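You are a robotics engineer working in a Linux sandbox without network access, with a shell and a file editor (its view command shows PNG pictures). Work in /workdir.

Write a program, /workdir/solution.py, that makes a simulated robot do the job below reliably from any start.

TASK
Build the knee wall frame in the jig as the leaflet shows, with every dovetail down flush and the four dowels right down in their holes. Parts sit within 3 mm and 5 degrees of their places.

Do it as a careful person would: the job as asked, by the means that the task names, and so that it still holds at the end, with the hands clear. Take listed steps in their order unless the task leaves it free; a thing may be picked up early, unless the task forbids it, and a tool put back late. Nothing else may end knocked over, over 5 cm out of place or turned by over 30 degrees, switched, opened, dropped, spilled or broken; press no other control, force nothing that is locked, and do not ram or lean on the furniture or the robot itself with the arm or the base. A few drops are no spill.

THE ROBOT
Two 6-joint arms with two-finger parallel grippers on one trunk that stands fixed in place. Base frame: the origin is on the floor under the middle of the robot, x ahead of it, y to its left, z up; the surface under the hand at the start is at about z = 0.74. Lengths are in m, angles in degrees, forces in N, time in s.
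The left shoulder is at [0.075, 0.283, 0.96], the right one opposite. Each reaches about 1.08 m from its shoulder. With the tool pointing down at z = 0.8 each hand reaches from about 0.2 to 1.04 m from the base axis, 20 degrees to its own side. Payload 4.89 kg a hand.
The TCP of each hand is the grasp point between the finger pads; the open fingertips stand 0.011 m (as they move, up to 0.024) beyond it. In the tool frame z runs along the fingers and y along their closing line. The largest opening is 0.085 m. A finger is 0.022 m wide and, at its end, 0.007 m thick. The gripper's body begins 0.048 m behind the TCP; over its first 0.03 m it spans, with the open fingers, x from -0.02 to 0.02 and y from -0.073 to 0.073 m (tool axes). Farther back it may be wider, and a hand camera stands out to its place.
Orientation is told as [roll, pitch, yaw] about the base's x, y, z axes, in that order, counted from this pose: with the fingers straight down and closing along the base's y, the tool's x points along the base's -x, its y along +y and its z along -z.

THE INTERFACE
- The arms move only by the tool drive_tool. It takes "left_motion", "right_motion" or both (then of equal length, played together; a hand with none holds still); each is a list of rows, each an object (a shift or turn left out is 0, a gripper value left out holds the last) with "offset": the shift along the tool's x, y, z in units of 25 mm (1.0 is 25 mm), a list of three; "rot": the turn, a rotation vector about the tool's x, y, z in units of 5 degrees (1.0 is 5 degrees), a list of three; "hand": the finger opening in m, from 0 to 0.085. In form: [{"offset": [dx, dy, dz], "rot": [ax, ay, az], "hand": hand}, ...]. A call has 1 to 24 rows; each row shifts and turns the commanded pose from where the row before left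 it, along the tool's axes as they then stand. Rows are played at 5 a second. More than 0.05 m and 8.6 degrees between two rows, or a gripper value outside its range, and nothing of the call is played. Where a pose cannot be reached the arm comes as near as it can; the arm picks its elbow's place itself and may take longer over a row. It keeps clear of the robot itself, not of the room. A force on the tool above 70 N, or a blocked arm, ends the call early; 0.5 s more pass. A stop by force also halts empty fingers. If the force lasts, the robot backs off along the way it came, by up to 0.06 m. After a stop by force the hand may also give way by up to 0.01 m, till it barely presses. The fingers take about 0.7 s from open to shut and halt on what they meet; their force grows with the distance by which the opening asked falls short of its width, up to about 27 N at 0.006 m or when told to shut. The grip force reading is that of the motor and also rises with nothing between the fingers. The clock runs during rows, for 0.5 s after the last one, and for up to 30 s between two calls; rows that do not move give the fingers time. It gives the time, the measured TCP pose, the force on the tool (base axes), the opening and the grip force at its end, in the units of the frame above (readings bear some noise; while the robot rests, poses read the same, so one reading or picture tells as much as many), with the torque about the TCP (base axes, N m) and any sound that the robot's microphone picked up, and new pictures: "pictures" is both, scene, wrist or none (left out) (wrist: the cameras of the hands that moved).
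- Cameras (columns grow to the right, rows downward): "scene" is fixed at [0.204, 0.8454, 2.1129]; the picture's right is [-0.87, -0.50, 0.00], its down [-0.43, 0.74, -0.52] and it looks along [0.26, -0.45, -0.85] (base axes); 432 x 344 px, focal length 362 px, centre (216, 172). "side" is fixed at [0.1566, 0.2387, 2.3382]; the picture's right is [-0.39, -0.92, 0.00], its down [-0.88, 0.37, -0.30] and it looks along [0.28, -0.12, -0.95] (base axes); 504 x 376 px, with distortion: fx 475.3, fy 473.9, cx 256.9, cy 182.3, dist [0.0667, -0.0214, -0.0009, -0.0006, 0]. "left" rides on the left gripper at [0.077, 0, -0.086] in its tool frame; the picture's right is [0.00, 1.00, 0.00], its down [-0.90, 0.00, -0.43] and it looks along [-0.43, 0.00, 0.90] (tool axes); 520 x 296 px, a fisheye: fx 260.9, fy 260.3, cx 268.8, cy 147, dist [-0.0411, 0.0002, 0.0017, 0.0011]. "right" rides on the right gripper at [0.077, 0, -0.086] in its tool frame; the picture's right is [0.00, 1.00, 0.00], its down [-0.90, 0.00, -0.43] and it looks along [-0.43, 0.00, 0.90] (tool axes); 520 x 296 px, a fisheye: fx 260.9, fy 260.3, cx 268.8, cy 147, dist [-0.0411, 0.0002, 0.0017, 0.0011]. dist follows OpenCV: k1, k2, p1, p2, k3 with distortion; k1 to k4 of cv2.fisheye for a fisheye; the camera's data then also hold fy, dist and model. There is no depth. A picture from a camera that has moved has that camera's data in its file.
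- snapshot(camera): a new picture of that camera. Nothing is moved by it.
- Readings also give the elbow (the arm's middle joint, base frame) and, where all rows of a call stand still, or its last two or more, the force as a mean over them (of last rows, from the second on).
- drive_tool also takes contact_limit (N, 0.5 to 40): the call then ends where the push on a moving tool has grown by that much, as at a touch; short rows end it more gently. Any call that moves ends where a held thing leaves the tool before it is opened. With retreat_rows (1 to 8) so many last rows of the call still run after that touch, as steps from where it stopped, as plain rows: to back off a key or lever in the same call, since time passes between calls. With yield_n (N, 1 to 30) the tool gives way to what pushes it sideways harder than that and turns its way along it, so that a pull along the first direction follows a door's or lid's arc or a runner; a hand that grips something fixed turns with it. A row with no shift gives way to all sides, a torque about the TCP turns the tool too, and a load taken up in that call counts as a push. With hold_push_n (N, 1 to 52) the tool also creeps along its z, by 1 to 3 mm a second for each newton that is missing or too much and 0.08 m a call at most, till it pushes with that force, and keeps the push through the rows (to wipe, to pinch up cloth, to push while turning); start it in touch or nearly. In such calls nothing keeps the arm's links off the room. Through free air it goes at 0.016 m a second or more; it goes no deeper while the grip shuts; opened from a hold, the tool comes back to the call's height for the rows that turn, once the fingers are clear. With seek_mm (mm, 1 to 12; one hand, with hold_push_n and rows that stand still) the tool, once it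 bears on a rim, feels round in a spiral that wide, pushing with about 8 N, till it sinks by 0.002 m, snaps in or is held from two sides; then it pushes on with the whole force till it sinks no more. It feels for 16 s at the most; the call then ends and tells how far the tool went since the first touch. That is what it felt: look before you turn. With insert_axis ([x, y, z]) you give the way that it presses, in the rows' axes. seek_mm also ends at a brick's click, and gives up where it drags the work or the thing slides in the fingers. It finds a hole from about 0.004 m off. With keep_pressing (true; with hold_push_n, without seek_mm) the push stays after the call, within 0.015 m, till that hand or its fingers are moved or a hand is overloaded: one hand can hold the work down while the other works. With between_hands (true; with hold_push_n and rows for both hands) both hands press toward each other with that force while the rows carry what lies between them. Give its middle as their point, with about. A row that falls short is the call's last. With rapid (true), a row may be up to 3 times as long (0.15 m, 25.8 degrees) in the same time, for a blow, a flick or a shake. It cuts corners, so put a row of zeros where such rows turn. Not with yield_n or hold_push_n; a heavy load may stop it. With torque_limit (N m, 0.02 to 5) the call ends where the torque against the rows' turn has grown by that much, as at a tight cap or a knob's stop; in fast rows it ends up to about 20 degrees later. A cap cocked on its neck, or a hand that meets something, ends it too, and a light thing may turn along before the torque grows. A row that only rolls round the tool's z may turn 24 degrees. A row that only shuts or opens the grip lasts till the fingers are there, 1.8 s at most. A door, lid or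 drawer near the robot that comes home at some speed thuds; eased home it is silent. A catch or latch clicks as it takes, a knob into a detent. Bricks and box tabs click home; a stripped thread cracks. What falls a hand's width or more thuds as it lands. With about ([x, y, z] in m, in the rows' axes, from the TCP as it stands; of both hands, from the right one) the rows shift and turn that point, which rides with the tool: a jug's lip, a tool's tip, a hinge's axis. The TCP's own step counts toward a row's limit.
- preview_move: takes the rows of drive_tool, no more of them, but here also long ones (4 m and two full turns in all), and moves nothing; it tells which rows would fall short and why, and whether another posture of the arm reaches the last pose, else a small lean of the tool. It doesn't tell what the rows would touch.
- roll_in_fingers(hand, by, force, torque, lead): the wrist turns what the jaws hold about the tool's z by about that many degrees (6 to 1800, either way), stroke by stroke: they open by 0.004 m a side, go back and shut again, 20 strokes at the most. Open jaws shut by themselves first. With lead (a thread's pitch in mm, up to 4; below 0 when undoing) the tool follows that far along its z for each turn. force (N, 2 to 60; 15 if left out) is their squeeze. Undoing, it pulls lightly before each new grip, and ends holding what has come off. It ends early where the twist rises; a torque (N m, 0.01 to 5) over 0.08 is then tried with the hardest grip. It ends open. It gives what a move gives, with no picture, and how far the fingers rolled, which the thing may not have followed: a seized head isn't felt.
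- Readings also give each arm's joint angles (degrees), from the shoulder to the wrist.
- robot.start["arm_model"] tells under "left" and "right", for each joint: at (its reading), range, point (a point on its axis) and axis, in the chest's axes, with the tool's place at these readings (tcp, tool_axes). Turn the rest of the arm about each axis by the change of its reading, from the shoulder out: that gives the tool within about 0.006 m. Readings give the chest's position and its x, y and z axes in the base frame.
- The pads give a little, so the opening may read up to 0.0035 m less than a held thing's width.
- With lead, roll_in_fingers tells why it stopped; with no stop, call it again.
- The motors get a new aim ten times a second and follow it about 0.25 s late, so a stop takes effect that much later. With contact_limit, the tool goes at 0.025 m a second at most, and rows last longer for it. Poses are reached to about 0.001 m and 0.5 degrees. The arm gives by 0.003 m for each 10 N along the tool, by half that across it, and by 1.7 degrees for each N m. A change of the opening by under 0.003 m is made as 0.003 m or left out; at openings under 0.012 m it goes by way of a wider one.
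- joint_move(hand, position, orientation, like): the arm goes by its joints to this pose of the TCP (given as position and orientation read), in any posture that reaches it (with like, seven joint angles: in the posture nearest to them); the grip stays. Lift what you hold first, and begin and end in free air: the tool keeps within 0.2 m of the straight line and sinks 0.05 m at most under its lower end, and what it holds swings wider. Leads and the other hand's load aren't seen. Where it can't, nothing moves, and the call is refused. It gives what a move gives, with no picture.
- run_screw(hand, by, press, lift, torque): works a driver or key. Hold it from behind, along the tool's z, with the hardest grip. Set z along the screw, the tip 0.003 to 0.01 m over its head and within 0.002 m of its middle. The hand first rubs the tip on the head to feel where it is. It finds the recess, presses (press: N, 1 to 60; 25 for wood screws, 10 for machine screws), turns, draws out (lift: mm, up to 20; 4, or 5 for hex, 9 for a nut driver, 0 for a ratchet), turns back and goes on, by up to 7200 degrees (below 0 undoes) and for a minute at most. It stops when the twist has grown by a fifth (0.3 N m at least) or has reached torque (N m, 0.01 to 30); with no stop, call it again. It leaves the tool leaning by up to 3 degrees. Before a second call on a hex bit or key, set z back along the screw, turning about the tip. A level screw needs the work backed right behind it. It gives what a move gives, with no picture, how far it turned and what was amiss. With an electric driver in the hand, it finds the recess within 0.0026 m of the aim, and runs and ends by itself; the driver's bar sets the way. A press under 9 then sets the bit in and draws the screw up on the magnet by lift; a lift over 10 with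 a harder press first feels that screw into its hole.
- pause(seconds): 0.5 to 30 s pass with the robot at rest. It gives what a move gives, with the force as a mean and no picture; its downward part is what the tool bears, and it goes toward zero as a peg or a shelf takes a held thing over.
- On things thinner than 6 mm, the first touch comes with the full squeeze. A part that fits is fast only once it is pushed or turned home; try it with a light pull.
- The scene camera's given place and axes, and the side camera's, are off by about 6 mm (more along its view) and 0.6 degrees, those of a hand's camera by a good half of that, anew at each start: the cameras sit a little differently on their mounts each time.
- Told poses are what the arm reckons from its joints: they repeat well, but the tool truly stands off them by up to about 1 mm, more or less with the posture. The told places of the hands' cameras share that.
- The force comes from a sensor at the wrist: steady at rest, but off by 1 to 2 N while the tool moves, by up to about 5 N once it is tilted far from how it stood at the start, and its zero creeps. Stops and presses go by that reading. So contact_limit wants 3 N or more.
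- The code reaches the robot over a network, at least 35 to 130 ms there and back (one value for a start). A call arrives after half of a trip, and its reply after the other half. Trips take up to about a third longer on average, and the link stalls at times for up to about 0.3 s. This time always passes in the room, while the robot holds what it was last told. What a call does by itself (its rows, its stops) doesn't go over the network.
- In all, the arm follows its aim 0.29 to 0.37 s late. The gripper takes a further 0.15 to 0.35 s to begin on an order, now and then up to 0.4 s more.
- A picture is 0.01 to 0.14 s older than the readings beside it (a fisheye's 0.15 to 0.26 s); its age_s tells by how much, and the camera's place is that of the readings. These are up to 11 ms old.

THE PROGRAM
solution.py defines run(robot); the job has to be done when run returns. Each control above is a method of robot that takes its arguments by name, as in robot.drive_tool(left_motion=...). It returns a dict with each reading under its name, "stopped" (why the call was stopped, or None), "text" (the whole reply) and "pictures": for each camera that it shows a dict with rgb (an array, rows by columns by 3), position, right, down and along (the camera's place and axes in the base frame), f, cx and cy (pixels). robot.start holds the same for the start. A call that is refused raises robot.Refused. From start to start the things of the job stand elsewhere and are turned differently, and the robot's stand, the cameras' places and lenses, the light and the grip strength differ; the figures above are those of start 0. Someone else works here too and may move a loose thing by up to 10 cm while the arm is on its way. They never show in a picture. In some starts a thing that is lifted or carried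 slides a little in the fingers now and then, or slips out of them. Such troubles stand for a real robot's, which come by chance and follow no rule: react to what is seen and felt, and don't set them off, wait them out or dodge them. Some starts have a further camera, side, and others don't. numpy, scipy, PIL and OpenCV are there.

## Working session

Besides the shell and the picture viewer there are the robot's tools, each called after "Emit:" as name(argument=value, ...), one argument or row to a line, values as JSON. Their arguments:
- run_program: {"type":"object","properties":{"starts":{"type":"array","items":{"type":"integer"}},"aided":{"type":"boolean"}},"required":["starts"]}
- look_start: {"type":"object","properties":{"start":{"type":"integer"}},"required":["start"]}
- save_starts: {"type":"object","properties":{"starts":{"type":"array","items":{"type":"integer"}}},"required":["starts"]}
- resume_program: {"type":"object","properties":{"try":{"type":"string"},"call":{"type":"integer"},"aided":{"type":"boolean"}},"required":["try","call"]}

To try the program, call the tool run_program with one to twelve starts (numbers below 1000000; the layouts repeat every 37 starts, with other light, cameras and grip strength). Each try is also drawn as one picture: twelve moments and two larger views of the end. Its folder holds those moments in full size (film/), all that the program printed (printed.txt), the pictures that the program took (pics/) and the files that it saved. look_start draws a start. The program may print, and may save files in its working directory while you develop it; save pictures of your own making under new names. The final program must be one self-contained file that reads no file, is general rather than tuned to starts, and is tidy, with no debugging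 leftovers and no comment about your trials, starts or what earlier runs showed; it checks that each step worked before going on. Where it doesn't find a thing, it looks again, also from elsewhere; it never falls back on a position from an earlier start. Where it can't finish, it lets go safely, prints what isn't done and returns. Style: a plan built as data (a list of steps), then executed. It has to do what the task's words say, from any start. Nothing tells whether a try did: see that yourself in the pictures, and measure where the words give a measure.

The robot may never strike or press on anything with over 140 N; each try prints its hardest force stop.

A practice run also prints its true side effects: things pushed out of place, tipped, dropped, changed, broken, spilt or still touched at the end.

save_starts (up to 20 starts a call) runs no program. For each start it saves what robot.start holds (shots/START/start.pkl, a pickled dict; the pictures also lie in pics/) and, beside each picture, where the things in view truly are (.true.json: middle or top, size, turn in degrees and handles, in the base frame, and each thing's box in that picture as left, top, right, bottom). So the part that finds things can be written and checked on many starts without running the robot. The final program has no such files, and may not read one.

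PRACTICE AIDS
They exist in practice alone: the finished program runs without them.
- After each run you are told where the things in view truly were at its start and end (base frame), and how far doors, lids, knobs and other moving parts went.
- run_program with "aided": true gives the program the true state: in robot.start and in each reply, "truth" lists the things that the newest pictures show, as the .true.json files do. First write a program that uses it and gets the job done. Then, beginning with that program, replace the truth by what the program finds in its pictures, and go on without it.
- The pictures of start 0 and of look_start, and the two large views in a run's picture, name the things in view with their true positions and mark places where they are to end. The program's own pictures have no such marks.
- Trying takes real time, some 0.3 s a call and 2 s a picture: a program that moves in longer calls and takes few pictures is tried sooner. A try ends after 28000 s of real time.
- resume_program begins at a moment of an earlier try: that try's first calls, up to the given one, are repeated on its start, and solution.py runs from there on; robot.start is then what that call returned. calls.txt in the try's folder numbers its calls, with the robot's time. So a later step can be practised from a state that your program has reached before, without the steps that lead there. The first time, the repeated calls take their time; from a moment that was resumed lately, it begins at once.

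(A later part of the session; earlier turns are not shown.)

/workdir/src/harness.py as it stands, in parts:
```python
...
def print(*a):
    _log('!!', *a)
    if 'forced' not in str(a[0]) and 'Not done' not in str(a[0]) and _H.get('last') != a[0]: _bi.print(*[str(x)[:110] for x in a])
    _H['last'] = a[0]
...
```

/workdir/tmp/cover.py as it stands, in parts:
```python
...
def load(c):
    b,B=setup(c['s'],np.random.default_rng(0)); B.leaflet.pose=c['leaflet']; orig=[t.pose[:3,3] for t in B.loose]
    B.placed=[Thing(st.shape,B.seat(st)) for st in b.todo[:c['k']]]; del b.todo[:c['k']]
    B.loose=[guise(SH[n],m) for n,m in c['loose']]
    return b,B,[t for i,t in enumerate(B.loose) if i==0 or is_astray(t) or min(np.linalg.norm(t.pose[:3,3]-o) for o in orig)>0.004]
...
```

```bash
cd /workdir; cd runs/031_start1012; grep -n -i "block\|stop" calls.txt | head; ls film; ls pics | grep png | tr '\n' ' ' | cut -c1-1500; python3 - <<'E'
import glob,json
for f in sorted(glob.glob('pics/*.json'))[40:140]:
    d=json.load(open(f)); print(f[5:-5],[round(x,2) for x in d['position']],[round(x,1) for x in d['along']],end=' | ')
E
```

```text
00_0s.png
01_43s.png
02_95s.png
03_155s.png
04_243s.png
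05_342s.png
06_527s.png
07_754s.png
08_928s.png
09_1092s.png
10_1348s.png
11_1563s.png
000_left.png 000_right.png 000_scene.png 000_side.png 004_right.png 006_right.png 009_right.png 011_right.png 014_right.png 016_right.png 019_right.png 023_right.png 028_right.png 032_right.png 037_right.png 042_left.png 045_left.png 047_left.png 050_left.png 052_left.png 055_left.png 057_left.png 060_left.png 066_left.png 070_left.png 075_left.png 081_right.png 086_right.png 090_right.png 094_right.png 098_right.png 102_left.png 106_left.png 111_left.png 115_left.png 118_left.png 120_left.png 126_left.png 136_left.png 138_left.png 140_left.png 142_left.png 145_left.png 147_left.png 149_left.png 152_left.png 169_left.png 171_left.png 173_left.png 175_left.png 177_left.png 180_left.png 182_left.png 185_left.png 197_left.png 199_left.png 201_left.png 203_left.png 205_left.png 208_left.png 210_left.png 212_left.png 217_left.png 222_left.png 227_left.png 230_left.png 234_right.png 239_right.png 243_right.png 249_right.png 253_right.png 255_right.png 259_right.png 269_right.png 271_right.png 273_right.png 275_right.png 278_right.png 280_right.png 282_right.png 285_right.png 287_right.png 290_right.png 292_right.png 294_right.png 296_right.png 298_right.png 301_right.png 317_right.png 319_right.png 321_right.png 323_right.png 325_right.png 327_right.png 329_right.png 347_right.png 349_right.png 351_right.png 353_right.png 355_right.png 357_right.png 359_right.png 362_right.png 380_right.png 383_right.png 385_right.png 387_right.png 389_right.png 391_right.png 393_right.png 397_left
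140_left [0.57, 0.25, 1.11] [0.3, -0.3, -0.9] | 142_left [0.53, 0.16, 1.11] [0.4, 0.0, -0.9] | 145_left [0.58, 0.07, 1.11] [0.3, 0.3, -0.9] | 147_left [0.67, 0.04, 1.11] [-0.1, 0.4, -0.9] | 149_left [0.75, 0.1, 1.11] [-0.4, 0.2, -0.9] | 152_left [0.6, 0.14, 1.0] [0.3, 0.3, -0.9] | 169_left [0.7, 0.2, 1.11] [-0.4, -0.2, -0.9] | 171_left [0.62, 0.26, 1.11] [-0.1, -0.4, -0.9] | 173_left [0.53, 0.23, 1.11] [0.3, -0.3, -0.9] | 175_left [0.49, 0.14, 1.11] [0.4, -0.0, -0.9] | 177_left [0.53, 0.05, 1.11] [0.3, 0.3, -0.9] | 180_left [0.62, 0.03, 1.11] [-0.1, 0.4, -0.9] | 182_left [0.7, 0.08, 1.11] [-0.4, 0.2, -0.9] | 185_left [0.55, 0.35, 1.02] [0.1, -0.4, -0.9] | 197_left [0.72, 0.35, 1.11] [-0.4, -0.2, -0.9] | 199_left [0.64, 0.41, 1.1] [-0.1, -0.4, -0.9] | 201_left [0.55, 0.38, 1.11] [0.3, -0.3, -0.9] | 203_left [0.5, 0.29, 1.11] [0.4, 0.0, -0.9] | 205_left [0.55, 0.2, 1.11] [0.3, 0.3, -0.9] | 208_left [0.64, 0.18, 1.11] [-0.1, 0.4, -0.9] | 210_left [0.72, 0.24, 1.11] [-0.4, 0.2, -0.9] | 212_left [0.67, 0.08, 1.03] [-0.1, 0.4, -0.9] | 217_left [0.66, 0.08, 0.89] [-0.1, 0.4, -0.9] | 222_left [0.7, -0.22, 0.97] [-0.4, 0.0, -0.9] | 227_left [0.7, -0.22, 0.89] [-0.4, 0.0, -0.9] | 230_left [0.7, -0.22, 1.03] [-0.4, 0.0, -0.9] | 234_right [0.5, -0.4, 1.02] [0.4, -0.0, -0.9] | 239_right [0.5, -0.4, 0.88] [0.4, 0.0, -0.9] | 243_right [0.55, 0.22, 0.97] [0.4, -0.0, -0.9] | 249_right [0.55, 0.22, 0.89] [0.4, 0.0, -0.9] | 253_right [0.55, 0.22, 1.03] [0.4, 0.0, -0.9] | 255_right [0.54, -0.63, 1.02] [0.4, 0.0, -0.9] | 259_right [0.54, -0.63, 0.88] [0.4, 0.0, -0.9] | 269_right [0.72, -0.1, 1.1] [-0.4, -0.2, -0.9] | 271_right [0.64, -0.04, 1.11] [-0.1, -0.4, -0.9] | 273_right [0.55, -0.07, 1.11] [0.3, -0.3, -0.9] | 275_right [0.51, -0.16, 1.11] [0.4, 0.0, -0.9] | 278_right [0.55, -0.25, 1.11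] [0.3, 0.3, -0.9] | 280_right [0.64, -0.27, 1.11] [-0.1, 0.4, -0.9] | 282_right [0.72, -0.21, 1.11] [-0.4, 0.2, -0.9] | 285_right [0.81, -0.13, 1.11] [-0.4, -0.2, -0.9] | 287_right [0.73, -0.08, 1.11] [-0.1, -0.4, -0.9] | 290_right [0.64, -0.1, 1.11] [0.3, -0.3, -0.9] | 292_right [0.59, -0.19, 1.11] [0.4, 0.0, -0.9] | 294_right [0.64, -0.28, 1.11] [0.3, 0.3, -0.9] | 296_right [0.73, -0.31, 1.11] [-0.1, 0.4, -0.9] | 298_right [0.81, -0.25, 1.11] [-0.4, 0.2, -0.9] | 301_right [0.67, -0.21, 1.07] [0.4, 0.2, -0.9] | 317_right [0.67, 0.11, 1.11] [-0.1, -0.4, -0.9] | 319_right [0.57, 0.08, 1.11] [0.3, -0.3, -0.9] | 321_right [0.53, -0.01, 1.11] [0.4, 0.0, -0.9] | 323_right [0.57, -0.1, 1.11] [0.3, 0.3, -0.9] | 325_right [0.67, -0.12, 1.11] [-0.1, 0.4, -0.9] | 327_right [0.75, -0.07, 1.11] [-0.4, 0.2, -0.9] | 329_right [0.64, -0.02, 1.02] [0.2, 0.4, -0.9] | 347_right [0.7, -0.32, 1.11] [-0.4, -0.2, -0.9] | 349_right [0.62, -0.27, 1.11] [-0.1, -0.4, -0.9] | 351_right [0.52, -0.29, 1.11] [0.3, -0.3, -0.9] | 353_right [0.48, -0.38, 1.11] [0.4, 0.0, -0.9] | 355_right [0.53, -0.47, 1.11] [0.3, 0.3, -0.9] | 357_right [0.62, -0.5, 1.11] [-0.1, 0.4, -0.9] | 359_right [0.7, -0.44, 1.11] [-0.4, 0.2, -0.9] | 362_right [0.5, -0.38, 0.99] [0.4, -0.0, -0.9] | 380_right [0.42, 0.05, 1.11] [-0.4, -0.2, -0.9] | 383_right [0.62, 0.11, 1.11] [-0.1, -0.4, -0.9] | 385_right [0.53, 0.08, 1.11] [0.3, -0.3, -0.9] | 387_right [0.48, -0.01, 1.11] [0.4, 0.0, -0.9] | 389_right [0.53, -0.1, 1.11] [0.3, 0.3, -0.9] | 391_right [0.62, -0.12, 1.11] [-0.1, 0.4, -0.9] | 393_right [0.7, -0.06, 1.11] [-0.4, 0.2, -0.9] | 397_left [0.61, -0.02, 1.02] [-0.2, 0.4, -0.9] | 408_left [0.72, 0.13, 1.11] [-0.4, -0.2, -0.9] | 410_left [0.64, 0.19, 1.11] [-0.1, -0.4, -0.9] | 412_left [0.54, 0.16, 1.11] [0.3, -0.3, -0.9] | 414_left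 [0.5, 0.07, 1.11] [0.4, 0.0, -0.9] | 417_left [0.55, -0.01, 1.11] [0.3, 0.3, -0.9] | 419_left [0.64, -0.04, 1.11] [-0.1, 0.4, -0.9] | 421_left [0.72, 0.02, 1.11] [-0.4, 0.2, -0.9] | 424_left [0.61, 0.09, 1.03] [0.2, -0.4, -0.9] | 428_left [0.61, 0.09, 0.89] [0.2, -0.4, -0.9] | 432_left [0.7, -0.1, 0.97] [-0.4, -0.0, -0.9] | 439_left [0.7, -0.1, 0.89] [-0.4, -0.0, -0.9] | 442_left [0.7, -0.1, 1.03] [-0.4, -0.0, -0.9] | 445_left [0.5, 0.4, 1.02] [0.4, -0.0, -0.9] | 450_left [0.5, 0.4, 0.88] [0.4, -0.0, -0.9] | 454_left [0.55, 0.1, 0.97] [0.4, 0.0, -0.9] | 458_left [0.55, 0.1, 0.89] [0.4, -0.0, -0.9] | 461_left [0.55, 0.1, 1.02] [0.4, 0.0, -0.9] | 465_right [0.83, -0.45, 1.02] [0.4, 0.0, -0.9] | 470_right [0.83, -0.45, 0.88] [0.4, 0.0, -0.9] | 474_right [0.63, -0.08, 0.97] [0.0, -0.4, -0.9] | 478_right [0.63, -0.08, 0.89] [0.0, -0.4, -0.9] | 481_right [0.63, -0.08, 1.03] [-0.0, -0.4, -0.9] | 484_left [0.61, 0.58, 1.02] [0.4, -0.1, -0.9] | 488_left [0.61, 0.58, 0.88] [0.4, -0.1, -0.9] | 493_left [0.62, 0.24, 0.97] [-0.0, -0.4, -0.9] | 498_left [0.63, 0.24, 0.89] [0.0, -0.4, -0.9] | 501_left [0.63, 0.24, 1.03] [0.0, -0.4, -0.9] | 504_right [0.67, -0.54, 1.02] [0.4, 0.1, -0.9] | 509_right [0.67, -0.54, 0.88] [0.4, 0.1, -0.9] | 
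```

View /workdir/runs/031_start1012/film.png

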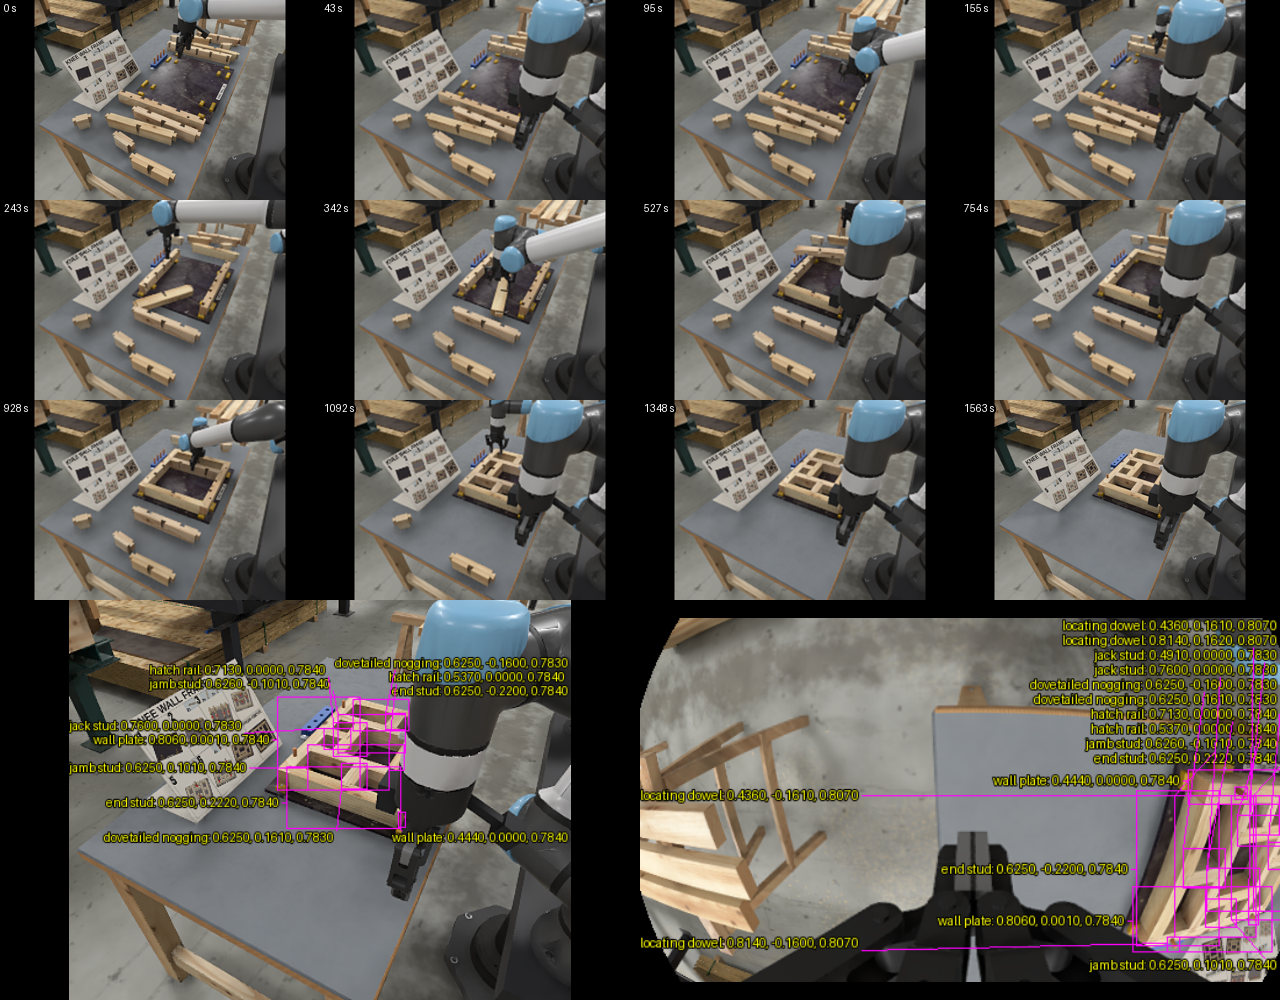

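```bash
cd /workdir; grep -l "was blocked" runs/*/printed.txt runs/*/log.txt | head -20; grep -h -B3 "^#.*was blocked" runs/*/log.txt | cut -c1-230 | head -40
```

```text
runs/031_start1012/printed.txt
```

```bash
cd /workdir && cmp solution.py old/solution_v8_verified.py && echo same && wc -l solution.py && python3 -m py_compile solution.py && echo compiles && grep -n "truth\|open(\|pickle\|imwrite" solution.py | head; ls -td */ | head -20
```

```text
same
2035 solution.py
compiles
__pycache__/
runs/
src/
tmp/
old/
shots/
pics/
start0/
```

```bash
cd /workdir && ls -td runs/* | head -8; d=$(ls -td runs/*1012* runs/*/*1012* 2>/dev/null | head -1); echo "D=$d"; ls $d | head; echo; cat $d/printed.txt | tail -40; echo; grep -n -i "block\|stopp" $d/calls.txt | head -20; echo; sed -n 292,320p $d/calls.txt | cut -c1-220
```

```text
runs/031_start1012
runs/031_start1013
runs/031_start1014
runs/031_start1015
runs/030_start244
runs/030_start258
runs/030_start228
runs/030_start236
D=runs/031_start1012
calls.txt
film
film.png
pics
printed.txt
solution.py

Setback: the left arm was stopped: stopped in row 12 (left hand): the held thing left the tool; the commanded pose is now the measured one.
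Setback: the right arm was stopped: stopped in row 22 (right hand): the held thing left the tool; the commanded pose is now the measured one.
Setback: the right arm was stopped: stopped in row 14 (right hand): the arm was blocked (forearm on something outside); the commanded pose is now the measured one.
Setback: the right arm was stopped: stopped in row 9 (right hand): the held thing left the tool; the commanded pose is now the measured one.
The frame is built and dowelled.


292 680.6 s drive_tool
293 684.8 s drive_tool
294 686.1 s drive_tool
295 691.6 s drive_tool
296 692.8 s drive_tool
297 694.3 s drive_tool
298 696.8 s drive_tool
299 701.8 s drive_tool
300 702.7 s drive_tool
301 705.0 s drive_tool
302 705.9 s drive_tool
303 708.3 s drive_tool
304 709.2 s drive_tool
305 711.5 s drive_tool
306 712.4 s drive_tool
307 714.8 s drive_tool
308 715.7 s drive_tool
309 718.0 s drive_tool
310 718.9 s drive_tool
311 721.3 s drive_tool
312 722.2 s drive_tool
313 753.9 s drive_tool
314 754.9 s drive_tool
315 757.0 s drive_tool
316 758.1 s drive_tool
317 760.8 s drive_tool
318 763.0 s drive_tool
319 764.7 s drive_tool
320 766.5 s drive_tool
```

```bash
cd /workdir/runs && for d in $(ls -d 02[6-9]_* 03*_* ); do a=$(stat -c %y $d/solution.py | cut -c12-19); b=$(stat -c %y $d/printed.txt | cut -c12-19); f=$(ls -tr $d/pics 2>/dev/null | head -1); l=$(ls -t $d/pics 2>/dev/null| head -1); echo "$d sol=$a firstpic=$(stat -c %y $d/pics/$f | cut -c12-19) lastpic=$(stat -c %y $d/pics/$l | cut -c12-19) printed=$b calls=$(wc -l < $d/calls.txt)"; done
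```

```text
026_start159 sol=04:54:24 firstpic=00:00:00 lastpic=00:00:00 printed=05:21:13 calls=524
026_start160 sol=04:54:26 firstpic=00:00:00 lastpic=00:00:00 printed=05:19:38 calls=518
026_start161 sol=04:56:17 firstpic=00:00:00 lastpic=00:00:00 printed=05:22:26 calls=549
026_start162 sol=04:54:20 firstpic=00:00:00 lastpic=00:00:00 printed=05:24:26 calls=628
026_start163 sol=04:54:26 firstpic=00:00:00 lastpic=00:00:00 printed=05:16:22 calls=440
026_start164 sol=04:55:22 firstpic=00:00:00 lastpic=00:00:00 printed=05:27:33 calls=706
026_start165 sol=04:56:24 firstpic=00:00:00 lastpic=00:00:00 printed=05:30:54 calls=778
026_start166 sol=04:55:19 firstpic=00:00:00 lastpic=00:00:00 printed=05:19:42 calls=523
026_start167 sol=04:55:24 firstpic=00:00:00 lastpic=00:00:00 printed=05:24:42 calls=597
026_start168 sol=04:55:23 firstpic=00:00:00 lastpic=00:00:00 printed=05:22:04 calls=573
027_start169 sol=05:40:38 firstpic=00:00:00 lastpic=00:00:00 printed=05:59:40 calls=380
027_start170 sol=05:38:46 firstpic=00:00:00 lastpic=00:00:00 printed=05:57:31 calls=354
027_start171 sol=05:38:45 firstpic=00:00:00 lastpic=00:00:00 printed=05:58:14 calls=381
027_start172 sol=05:38:43 firstpic=00:00:00 lastpic=00:00:00 printed=05:56:45 calls=358
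027_start173 sol=05:40:38 firstpic=00:00:00 lastpic=00:00:00 printed=06:09:57 calls=662
027_start174 sol=05:40:35 firstpic=00:00:00 lastpic=00:00:00 printed=05:58:51 calls=362
027_start175 sol=05:39:41 firstpic=00:00:00 lastpic=00:00:00 printed=05:58:20 calls=354
027_start176 sol=05:40:41 firstpic=00:00:00 lastpic=00:00:00 printed=05:59:32 calls=369
027_start177 sol=05:39:40 firstpic=00:00:00 lastpic=00:00:00 printed=05:58:04 calls=358
027_start178 sol=05:39:46 firstpic=00:00:00 lastpic=00:00:00 printed=05:58:48 calls=379
027_start179 sol=05:38:44 firstpic=00:00:00 lastpic=00:00:00 printed=05:59:01 calls=385
027_start180 sol=05:39:41 firstpic=00:00:00 lastpic=00:00:00 printed=05:57:46 calls=351
028_start1000 sol=06:12:38 firstpic=00:00:00 lastpic=00:00:00 printed=06:32:58 calls=459
028_start1001 sol=06:13:46 firstpic=00:00:00 lastpic=00:00:00 printed=06:28:57 calls=348
028_start1002 sol=06:12:38 firstpic=00:00:00 lastpic=00:00:00 printed=06:31:56 calls=437
028_start1003 sol=06:14:42 firstpic=00:00:00 lastpic=00:00:00 printed=06:29:55 calls=355
028_start1004 sol=06:14:41 firstpic=00:00:00 lastpic=00:00:00 printed=06:31:00 calls=377
028_start1005 sol=06:14:34 firstpic=00:00:00 lastpic=00:00:00 printed=06:31:57 calls=402
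028_start1006 sol=06:12:36 firstpic=00:00:00 lastpic=00:00:00 printed=06:28:36 calls=351
028_start1007 sol=06:13:40 firstpic=00:00:00 lastpic=00:00:00 printed=06:29:36 calls=375
028_start1008 sol=06:13:41 firstpic=00:00:00 lastpic=00:00:00 printed=06:28:55 calls=353
028_start1009 sol=06:14:49 firstpic=00:00:00 lastpic=00:00:00 printed=06:31:24 calls=382
028_start1010 sol=06:12:38 firstpic=00:00:00 lastpic=00:00:00 printed=06:28:59 calls=356
028_start1011 sol=06:13:29 firstpic=00:00:00 lastpic=00:00:00 printed=06:28:56 calls=356
029_start181 sol=06:37:10 firstpic=00:00:00 lastpic=00:00:00 printed=06:52:25 calls=384
029_start182 sol=06:36:19 firstpic=00:00:00 lastpic=00:00:00 printed=07:17:44 calls=1004
029_start183 sol=06:35:34 firstpic=00:00:00 lastpic=00:00:00 printed=07:03:54 calls=670
029_start184 sol=06:36:16 firstpic=00:00:00 lastpic=00:00:00 printed=06:55:34 calls=465
029_start185 sol=06:36:19 firstpic=00:00:00 lastpic=00:00:00 printed=06:50:18 calls=343
029_start186 sol=06:37:08 firstpic=00:00:00 lastpic=00:00:00 printed=06:51:40 calls=354
029_start187 sol=06:37:07 firstpic=00:00:00 lastpic=00:00:00 printed=06:52:21 calls=352
029_start188 sol=06:37:10 firstpic=00:00:00 lastpic=00:00:00 printed=06:52:29 calls=362
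029_start189 sol=06:36:19 firstpic=00:00:00 lastpic=00:00:00 printed=06:51:17 calls=357
029_start190 sol=06:35:31 firstpic=00:00:00 lastpic=00:00:00 printed=06:50:46 calls=353
029_start191 sol=06:35:34 firstpic=00:00:00 lastpic=00:00:00 printed=06:52:26 calls=404
029_start192 sol=06:35:35 firstpic=00:00:00 lastpic=00:00:00 printed=06:59:59 calls=591
030_start228 sol=07:40:21 firstpic=00:00:00 lastpic=00:00:00 printed=08:10:35 calls=735
030_start236 sol=07:40:23 firstpic=00:00:00 lastpic=00:00:00 printed=08:00:11 calls=471
030_start244 sol=07:40:23 firstpic=00:00:00 lastpic=00:00:00 printed=08:29:15 calls=1024
030_start258 sol=07:40:23 firstpic=00:00:00 lastpic=00:00:00 printed=08:21:22 calls=914
031_start1012 sol=08:35:06 firstpic=00:00:00 lastpic=00:00:00 printed=09:09:05 calls=685
031_start1013 sol=08:35:08 firstpic=00:00:00 lastpic=00:00:00 printed=09:03:53 calls=644
031_start1014 sol=08:35:00 firstpic=00:00:00 lastpic=00:00:00 printed=08:55:59 calls=434
031_start1015 sol=08:35:07 firstpic=00:00:00 lastpic=00:00:00 printed=08:53:47 calls=381
```

Emit:
run_program(
  starts=[1016,1017,1018,1019,1020,1021,1022],
)

```text
start 1016: the program ran to its end; ended at 762 s after 355 calls; force stops 0; side effects: none; picture: runs/032_start1016/film.png
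truly, at the start (base frame, m): wall plate middle [0.565, 0.445, 0.772], turned -179.0 degrees; wall plate middle [0.588, -0.156, 0.772], turned 4.0 degrees; end stud middle [0.507, 0.625, 0.772], turned 2.0 degrees; end stud middle [0.558, -0.259, 0.772], turned 0.0 degrees; jamb stud middle [0.503, 0.535, 0.772], turned 6.0 degrees; jamb stud middle [0.51, -0.315, 0.772], turned -1.0 degrees; hatch rail middle [0.46, 0.745, 0.772], turned 10.0 degrees; hatch rail middle [0.614, -0.38, 0.772], turned 4.0 degrees; dovetailed nogging middle [0.812, 0.71, 0.771], turned 40.0 degrees; dovetailed nogging middle [0.803, -0.311, 0.771], turned 105.0 degrees; jack stud middle [0.682, 0.771, 0.771], turned 33.0 degrees; jack stud middle [0.556, -0.469, 0.771], turned -135.0 degrees; locating dowel middle [0.845, 0.087, 0.777], turned -90.0 degrees; locating dowel middle [0.845, 0.042, 0.777], turned -90.0 degrees; locating dowel middle [0.845, -0.003, 0.777], turned -90.0 degrees; locating dowel middle [0.845, -0.048, 0.777], turned -90.0 degrees
truly, at the end (base frame, m): wall plate middle [0.756, 0.15, 0.784], turned 90.0 degrees; wall plate middle [0.394, 0.15, 0.784], turned -90.0 degrees; end stud middle [0.575, 0.371, 0.784], turned 0.0 degrees; end stud middle [0.576, -0.071, 0.784], turned 180.0 degrees; jamb stud middle [0.575, 0.251, 0.784], turned 0.0 degrees; jamb stud middle [0.576, 0.049, 0.784], turned 180.0 degrees; hatch rail middle [0.488, 0.15, 0.784], turned -90.0 degrees; hatch rail middle [0.663, 0.15, 0.784], turned 90.0 degrees; dovetailed nogging middle [0.575, 0.31, 0.783], turned 90.0 degrees; dovetailed nogging middle [0.575, -0.012, 0.783], turned -90.0 degrees; jack stud middle [0.71, 0.149, 0.783], turned 0.0 degrees; jack stud middle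 [0.44, 0.15, 0.783], turned 180.0 degrees; locating dowel middle [0.764, 0.311, 0.807], turned -90.0 degrees; locating dowel middle [0.765, -0.011, 0.807], turned -90.0 degrees; locating dowel middle [0.386, 0.311, 0.807], turned -90.0 degrees; locating dowel middle [0.385, -0.011, 0.807], turned -90.0 degrees
The frame is built and dowelled.

start 1017: the program ran to its end; ended at 767 s after 353 calls; force stops 0; side effects: none; picture: runs/032_start1017/film.png
truly, at the start (base frame, m): wall plate middle [0.658, 0.462, 0.772], turned 175.0 degrees; wall plate middle [0.644, -0.15, 0.772], turned -2.0 degrees; end stud middle [0.562, 0.647, 0.772], turned -4.0 degrees; end stud middle [0.582, -0.228, 0.772], turned 1.0 degrees; jamb stud middle [0.579, 0.541, 0.772], turned 0.0 degrees; jamb stud middle [0.61, -0.304, 0.772], turned 1.0 degrees; hatch rail middle [0.519, 0.766, 0.772], turned 4.0 degrees; hatch rail middle [0.928, -0.293, 0.772], turned -128.0 degrees; dovetailed nogging middle [0.684, 0.749, 0.771], turned 56.0 degrees; dovetailed nogging middle [0.74, -0.404, 0.771], turned -15.0 degrees; jack stud middle [0.835, 0.572, 0.771], turned -167.0 degrees; jack stud middle [0.579, -0.405, 0.771], turned -79.0 degrees; locating dowel middle [0.895, 0.087, 0.777], turned -90.0 degrees; locating dowel middle [0.895, 0.042, 0.777], turned -90.0 degrees; locating dowel middle [0.895, -0.003, 0.777], turned -90.0 degrees; locating dowel middle [0.895, -0.048, 0.777], turned -90.0 degrees
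truly, at the end (base frame, m): wall plate middle [0.806, 0.15, 0.784], turned 90.0 degrees; wall plate middle [0.444, 0.149, 0.784], turned -90.0 degrees; end stud middle [0.625, 0.371, 0.784], turned 0.0 degrees; end stud middle [0.625, -0.072, 0.784], turned -180.0 degrees; jamb stud middle [0.625, 0.251, 0.784], turned 0.0 degrees; jamb stud middle [0.626, 0.048, 0.784], turned -180.0 degrees; hatch rail middle [0.714, 0.15, 0.784], turned 90.0 degrees; hatch rail middle [0.537, 0.149, 0.784], turned -90.0 degrees; dovetailed nogging middle [0.625, 0.311, 0.783], turned -90.0 degrees; dovetailed nogging middle [0.625, -0.012, 0.783], turned -90.0 degrees; jack stud middle [0.76, 0.15, 0.783], turned 180.0 degrees; jack stud middle [0.49, 0.149, 0.783], turned 0.0 degrees; locating dowel middle [0.814, 0.311, 0.807], turned -90.0 degrees; locating dowel middle [0.814, -0.011, 0.807], turned -90.0 degrees; locating dowel middle [0.435, 0.31, 0.807], turned -90.0 degrees; locating dowel middle [0.436, -0.012, 0.807], turned -90.0 degrees
The frame is built and dowelled.

start 1018: the program ran to its end; ended at 782 s after 359 calls; force stops 0; side effects: none; picture: runs/032_start1018/film.png
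truly, at the start (base frame, m): wall plate middle [0.687, 0.313, 0.772], turned 175.0 degrees; wall plate middle [0.704, -0.311, 0.772], turned -5.0 degrees; end stud middle [0.651, 0.476, 0.772], turned 4.0 degrees; end stud middle [0.685, -0.41, 0.772], turned -1.0 degrees; jamb stud middle [0.609, 0.396, 0.772], turned -2.0 degrees; jamb stud middle [0.642, -0.468, 0.772], turned 0.0 degrees; hatch rail middle [0.568, 0.609, 0.772], turned 148.0 degrees; hatch rail middle [0.792, -0.582, 0.772], turned -2.0 degrees; dovetailed nogging middle [0.774, 0.6, 0.771], turned 34.0 degrees; dovetailed nogging middle [0.972, -0.461, 0.771], turned -150.0 degrees; jack stud middle [0.9, 0.428, 0.771], turned -13.0 degrees; jack stud middle [0.576, -0.558, 0.771], turned 176.0 degrees; locating dowel middle [0.945, -0.063, 0.777], turned -90.0 degrees; locating dowel middle [0.945, -0.108, 0.777], turned -90.0 degrees; locating dowel middle [0.945, -0.153, 0.777], turned -90.0 degrees; locating dowel middle [0.945, -0.198, 0.777], turned -90.0 degrees
truly, at the end (base frame, m): wall plate middle [0.856, 0.001, 0.784], turned 90.0 degrees; wall plate middle [0.494, 0.001, 0.784], turned -90.0 degrees; end stud middle [0.675, 0.222, 0.784], turned 0.0 degrees; end stud middle [0.676, -0.22, 0.784], turned 180.0 degrees; jamb stud middle [0.675, 0.102, 0.784], turned 0.0 degrees; jamb stud middle [0.676, -0.1, 0.784], turned -180.0 degrees; hatch rail middle [0.763, 0.001, 0.784], turned 90.0 degrees; hatch rail middle [0.588, 0.001, 0.784], turned -90.0 degrees; dovetailed nogging middle [0.675, 0.161, 0.783], turned 90.0 degrees; dovetailed nogging middle [0.676, -0.16, 0.783], turned -90.0 degrees; jack stud middle [0.809, 0.001, 0.783], turned 0.0 degrees; jack stud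 middle [0.542, 0.001, 0.783], turned -180.0 degrees; locating dowel middle [0.864, 0.162, 0.807], turned -90.0 degrees; locating dowel middle [0.486, 0.162, 0.807], turned -90.0 degrees; locating dowel middle [0.864, -0.16, 0.807], turned -90.0 degrees; locating dowel middle [0.486, -0.16, 0.807], turned -90.0 degrees
The frame is built and dowelled.

start 1019: the program ran to its end; ended at 968 s after 461 calls; force stops 0; side effects: none; picture: runs/032_start1019/film.png
truly, at the start (base frame, m): wall plate middle [0.56, 0.311, 0.772], turned -179.0 degrees; wall plate middle [0.558, -0.317, 0.772], turned -4.0 degrees; end stud middle [0.516, 0.469, 0.772], turned -1.0 degrees; end stud middle [0.543, -0.402, 0.772], turned -2.0 degrees; jamb stud middle [0.536, 0.403, 0.772], turned 2.0 degrees; jamb stud middle [0.476, -0.471, 0.772], turned 1.0 degrees; hatch rail middle [0.491, 0.565, 0.772], turned 154.0 degrees; hatch rail middle [0.485, -0.598, 0.772], turned -4.0 degrees; dovetailed nogging middle [0.77, 0.584, 0.771], turned 143.0 degrees; dovetailed nogging middle [0.869, -0.323, 0.771], turned 105.0 degrees; jack stud middle [0.79, 0.403, 0.771], turned -41.0 degrees; jack stud middle [0.751, -0.525, 0.771], turned 37.0 degrees; locating dowel middle [0.845, -0.063, 0.777], turned -90.0 degrees; locating dowel middle [0.845, -0.108, 0.777], turned -90.0 degrees; locating dowel middle [0.845, -0.153, 0.777], turned -90.0 degrees; locating dowel middle [0.845, -0.198, 0.777], turned -90.0 degrees
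truly, at the end (base frame, m): wall plate middle [0.756, 0.0, 0.784], turned 90.0 degrees; wall plate middle [0.394, -0.001, 0.784], turned -90.0 degrees; end stud middle [0.575, 0.221, 0.784], turned 0.0 degrees; end stud middle [0.574, -0.221, 0.784], turned -180.0 degrees; jamb stud middle [0.575, 0.101, 0.784], turned 0.0 degrees; jamb stud middle [0.575, -0.101, 0.784], turned -180.0 degrees; hatch rail middle [0.663, 0.0, 0.784], turned 90.0 degrees; hatch rail middle [0.487, 0.0, 0.784], turned -90.0 degrees; dovetailed nogging middle [0.575, 0.161, 0.783], turned 90.0 degrees; dovetailed nogging middle [0.575, -0.161, 0.783], turned 90.0 degrees; jack stud middle [0.71, 0.0, 0.783], turned 180.0 degrees; jack stud middle [0.44, 0.0, 0.783], turned 0.0 degrees; locating dowel middle [0.764, 0.161, 0.807], turned -90.0 degrees; locating dowel middle [0.386, 0.161, 0.807], turned -70.0 degrees; locating dowel middle [0.764, -0.16, 0.807], turned -115.0 degrees; locating dowel middle [0.386, -0.162, 0.807], turned -29.0 degrees
Setback: the fingers met something on the way to the hatch rail.
Setback: the left arm was stopped: stopped in row 5 (left hand): the held thing left the tool; the commanded pose is now the measured one.
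The frame is built and dowelled.

start 1020: the program ran to its end; ended at 762 s after 355 calls; force stops 0; side effects: none; picture: runs/032_start1020/film.png
truly, at the start (base frame, m): wall plate middle [0.656, 0.33, 0.772], turned -179.0 degrees; wall plate middle [0.651, -0.31, 0.772], turned 0.0 degrees; end stud middle [0.632, 0.478, 0.772], turned 1.0 degrees; end stud middle [0.642, -0.4, 0.772], turned 1.0 degrees; jamb stud middle [0.544, 0.412, 0.772], turned -1.0 degrees; jamb stud middle [0.555, -0.474, 0.772], turned 0.0 degrees; hatch rail middle [0.519, 0.543, 0.772], turned 2.0 degrees; hatch rail middle [0.69, -0.579, 0.772], turned -169.0 degrees; dovetailed nogging middle [0.884, 0.499, 0.771], turned 7.0 degrees; dovetailed nogging middle [0.98, -0.332, 0.771], turned 69.0 degrees; jack stud middle [0.706, 0.585, 0.771], turned 3.0 degrees; jack stud middle [0.504, -0.605, 0.771], turned -56.0 degrees; locating dowel middle [0.895, -0.063, 0.777], turned -90.0 degrees; locating dowel middle [0.895, -0.108, 0.777], turned -90.0 degrees; locating dowel middle [0.895, -0.153, 0.777], turned -90.0 degrees; locating dowel middle [0.895, -0.198, 0.777], turned -90.0 degrees
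truly, at the end (base frame, m): wall plate middle [0.444, 0.0, 0.784], turned -90.0 degrees; wall plate middle [0.806, 0.0, 0.784], turned 90.0 degrees; end stud middle [0.625, 0.221, 0.784], turned 0.0 degrees; end stud middle [0.625, -0.222, 0.784], turned 180.0 degrees; jamb stud middle [0.625, 0.101, 0.784], turned 0.0 degrees; jamb stud middle [0.625, -0.102, 0.784], turned 180.0 degrees; hatch rail middle [0.537, 0.0, 0.784], turned -90.0 degrees; hatch rail middle [0.713, 0.0, 0.784], turned 90.0 degrees; dovetailed nogging middle [0.625, 0.161, 0.783], turned 90.0 degrees; dovetailed nogging middle [0.625, -0.162, 0.783], turned 90.0 degrees; jack stud middle [0.76, 0.0, 0.783], turned 0.0 degrees; jack stud middle [0.491, 0.0, 0.783], turned 0.0 degrees; locating dowel middle [0.814, 0.161, 0.807], turned -90.0 degrees; locating dowel middle [0.436, 0.161, 0.807], turned -71.0 degrees; locating dowel middle [0.814, -0.162, 0.807], turned -90.0 degrees; locating dowel middle [0.435, -0.162, 0.807], turned -91.0 degrees
The frame is built and dowelled.

start 1021: the program ran to its end; ended at 809 s after 370 calls; force stops 0; side effects: none; picture: runs/032_start1021/film.png
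truly, at the start (base frame, m): wall plate middle [0.565, 0.319, 0.772], turned 176.0 degrees; wall plate middle [0.614, -0.301, 0.772], turned 3.0 degrees; end stud middle [0.498, 0.475, 0.772], turned -1.0 degrees; end stud middle [0.497, -0.376, 0.772], turned 3.0 degrees; jamb stud middle [0.555, 0.401, 0.772], turned -1.0 degrees; jamb stud middle [0.553, -0.473, 0.772], turned 6.0 degrees; hatch rail middle [0.419, 0.575, 0.772], turned 161.0 degrees; hatch rail middle [0.59, -0.585, 0.772], turned -178.0 degrees; dovetailed nogging middle [0.784, 0.483, 0.771], turned -78.0 degrees; dovetailed nogging middle [0.987, -0.388, 0.771], turned -102.0 degrees; jack stud middle [0.635, 0.577, 0.771], turned 17.0 degrees; jack stud middle [0.397, -0.615, 0.771], turned -146.0 degrees; locating dowel middle [0.845, -0.063, 0.777], turned -90.0 degrees; locating dowel middle [0.845, -0.108, 0.777], turned -90.0 degrees; locating dowel middle [0.845, -0.153, 0.777], turned -90.0 degrees; locating dowel middle [0.845, -0.198, 0.777], turned -90.0 degrees
truly, at the end (base frame, m): wall plate middle [0.394, 0.0, 0.784], turned -90.0 degrees; wall plate middle [0.756, 0.0, 0.784], turned 90.0 degrees; end stud middle [0.575, 0.221, 0.784], turned 0.0 degrees; end stud middle [0.575, -0.221, 0.784], turned -180.0 degrees; jamb stud middle [0.575, 0.101, 0.784], turned 0.0 degrees; jamb stud middle [0.575, -0.101, 0.784], turned -180.0 degrees; hatch rail middle [0.663, -0.001, 0.784], turned 90.0 degrees; hatch rail middle [0.487, 0.0, 0.784], turned -90.0 degrees; dovetailed nogging middle [0.575, 0.161, 0.783], turned -90.0 degrees; dovetailed nogging middle [0.575, -0.161, 0.783], turned -90.0 degrees; jack stud middle [0.71, 0.0, 0.783], turned 0.0 degrees; jack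 stud middle [0.44, 0.0, 0.783], turned -180.0 degrees; locating dowel middle [0.764, 0.161, 0.807], turned -90.0 degrees; locating dowel middle [0.385, 0.161, 0.807], turned -70.0 degrees; locating dowel middle [0.764, -0.161, 0.807], turned -90.0 degrees; locating dowel middle [0.386, -0.161, 0.807], turned -91.0 degrees
Setback: the nogging cannot be made out over its place.
The frame is built and dowelled.

start 1022: the program ran to its end; ended at 771 s after 363 calls; force stops 0; side effects: none; picture: runs/032_start1022/film.png
truly, at the start (base frame, m): wall plate middle [0.561, 0.368, 0.772], turned 176.0 degrees; wall plate middle [0.69, -0.269, 0.772], turned 1.0 degrees; end stud middle [0.543, 0.522, 0.772], turned -1.0 degrees; end stud middle [0.528, -0.336, 0.772], turned 0.0 degrees; jamb stud middle [0.518, 0.451, 0.772], turned -1.0 degrees; jamb stud middle [0.536, -0.403, 0.772], turned 0.0 degrees; hatch rail middle [0.452, 0.648, 0.772], turned -36.0 degrees; hatch rail middle [0.641, -0.525, 0.772], turned -155.0 degrees; dovetailed nogging middle [0.61, 0.628, 0.771], turned -141.0 degrees; dovetailed nogging middle [0.814, -0.385, 0.771], turned 141.0 degrees; jack stud middle [0.785, 0.547, 0.771], turned 96.0 degrees; jack stud middle [0.428, -0.5, 0.771], turned -3.0 degrees; locating dowel middle [0.845, -0.013, 0.777], turned -90.0 degrees; locating dowel middle [0.845, -0.058, 0.777], turned -90.0 degrees; locating dowel middle [0.845, -0.103, 0.777], turned -90.0 degrees; locating dowel middle [0.845, -0.148, 0.777], turned -90.0 degrees
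truly, at the end (base frame, m): wall plate middle [0.394, 0.05, 0.784], turned -90.0 degrees; wall plate middle [0.756, 0.049, 0.784], turned 90.0 degrees; end stud middle [0.575, 0.271, 0.784], turned 0.0 degrees; end stud middle [0.575, -0.171, 0.784], turned 180.0 degrees; jamb stud middle [0.575, 0.151, 0.784], turned 0.0 degrees; jamb stud middle [0.576, -0.051, 0.784], turned 180.0 degrees; hatch rail middle [0.488, 0.05, 0.784], turned -90.0 degrees; hatch rail middle [0.663, 0.05, 0.784], turned 90.0 degrees; dovetailed nogging middle [0.576, 0.21, 0.783], turned -90.0 degrees; dovetailed nogging middle [0.575, -0.112, 0.783], turned -90.0 degrees; jack stud middle [0.71, 0.05, 0.783], turned 179.0 degrees; jack stud middle [0.441, 0.05, 0.783], turned 0.0 degrees; locating dowel middle [0.764, 0.21, 0.807], turned -90.0 degrees; locating dowel middle [0.386, 0.212, 0.807], turned -90.0 degrees; locating dowel middle [0.765, -0.112, 0.807], turned -90.0 degrees; locating dowel middle [0.386, -0.111, 0.807], turned -90.0 degrees
The frame is built and dowelled.
```

```bash
cd /workdir && cmp solution.py runs/032_start1019/solution.py && echo same
```

```text
same
```

View /workdir/runs/032_start1019/film.png

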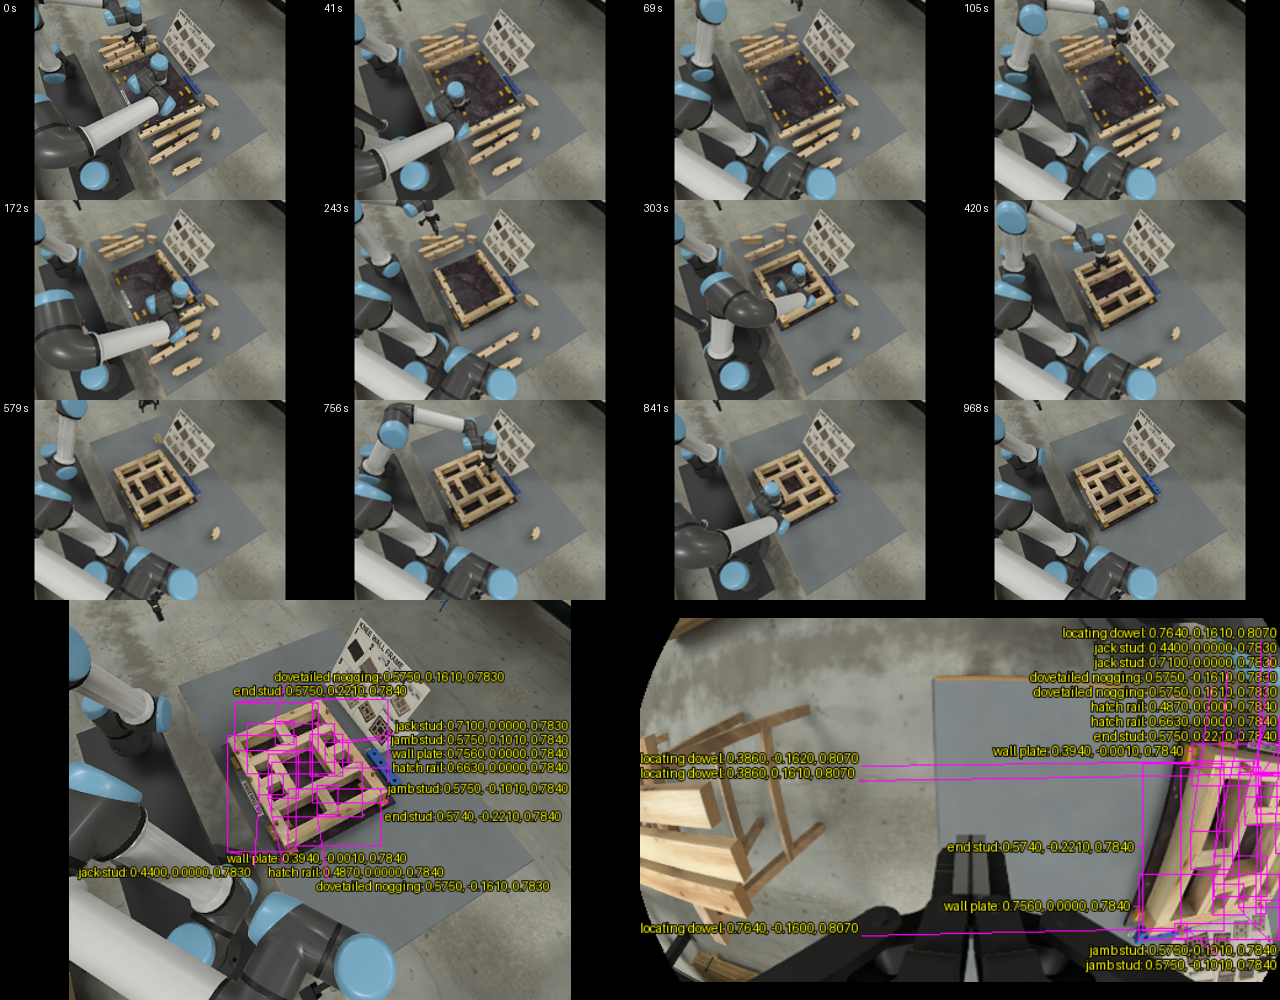

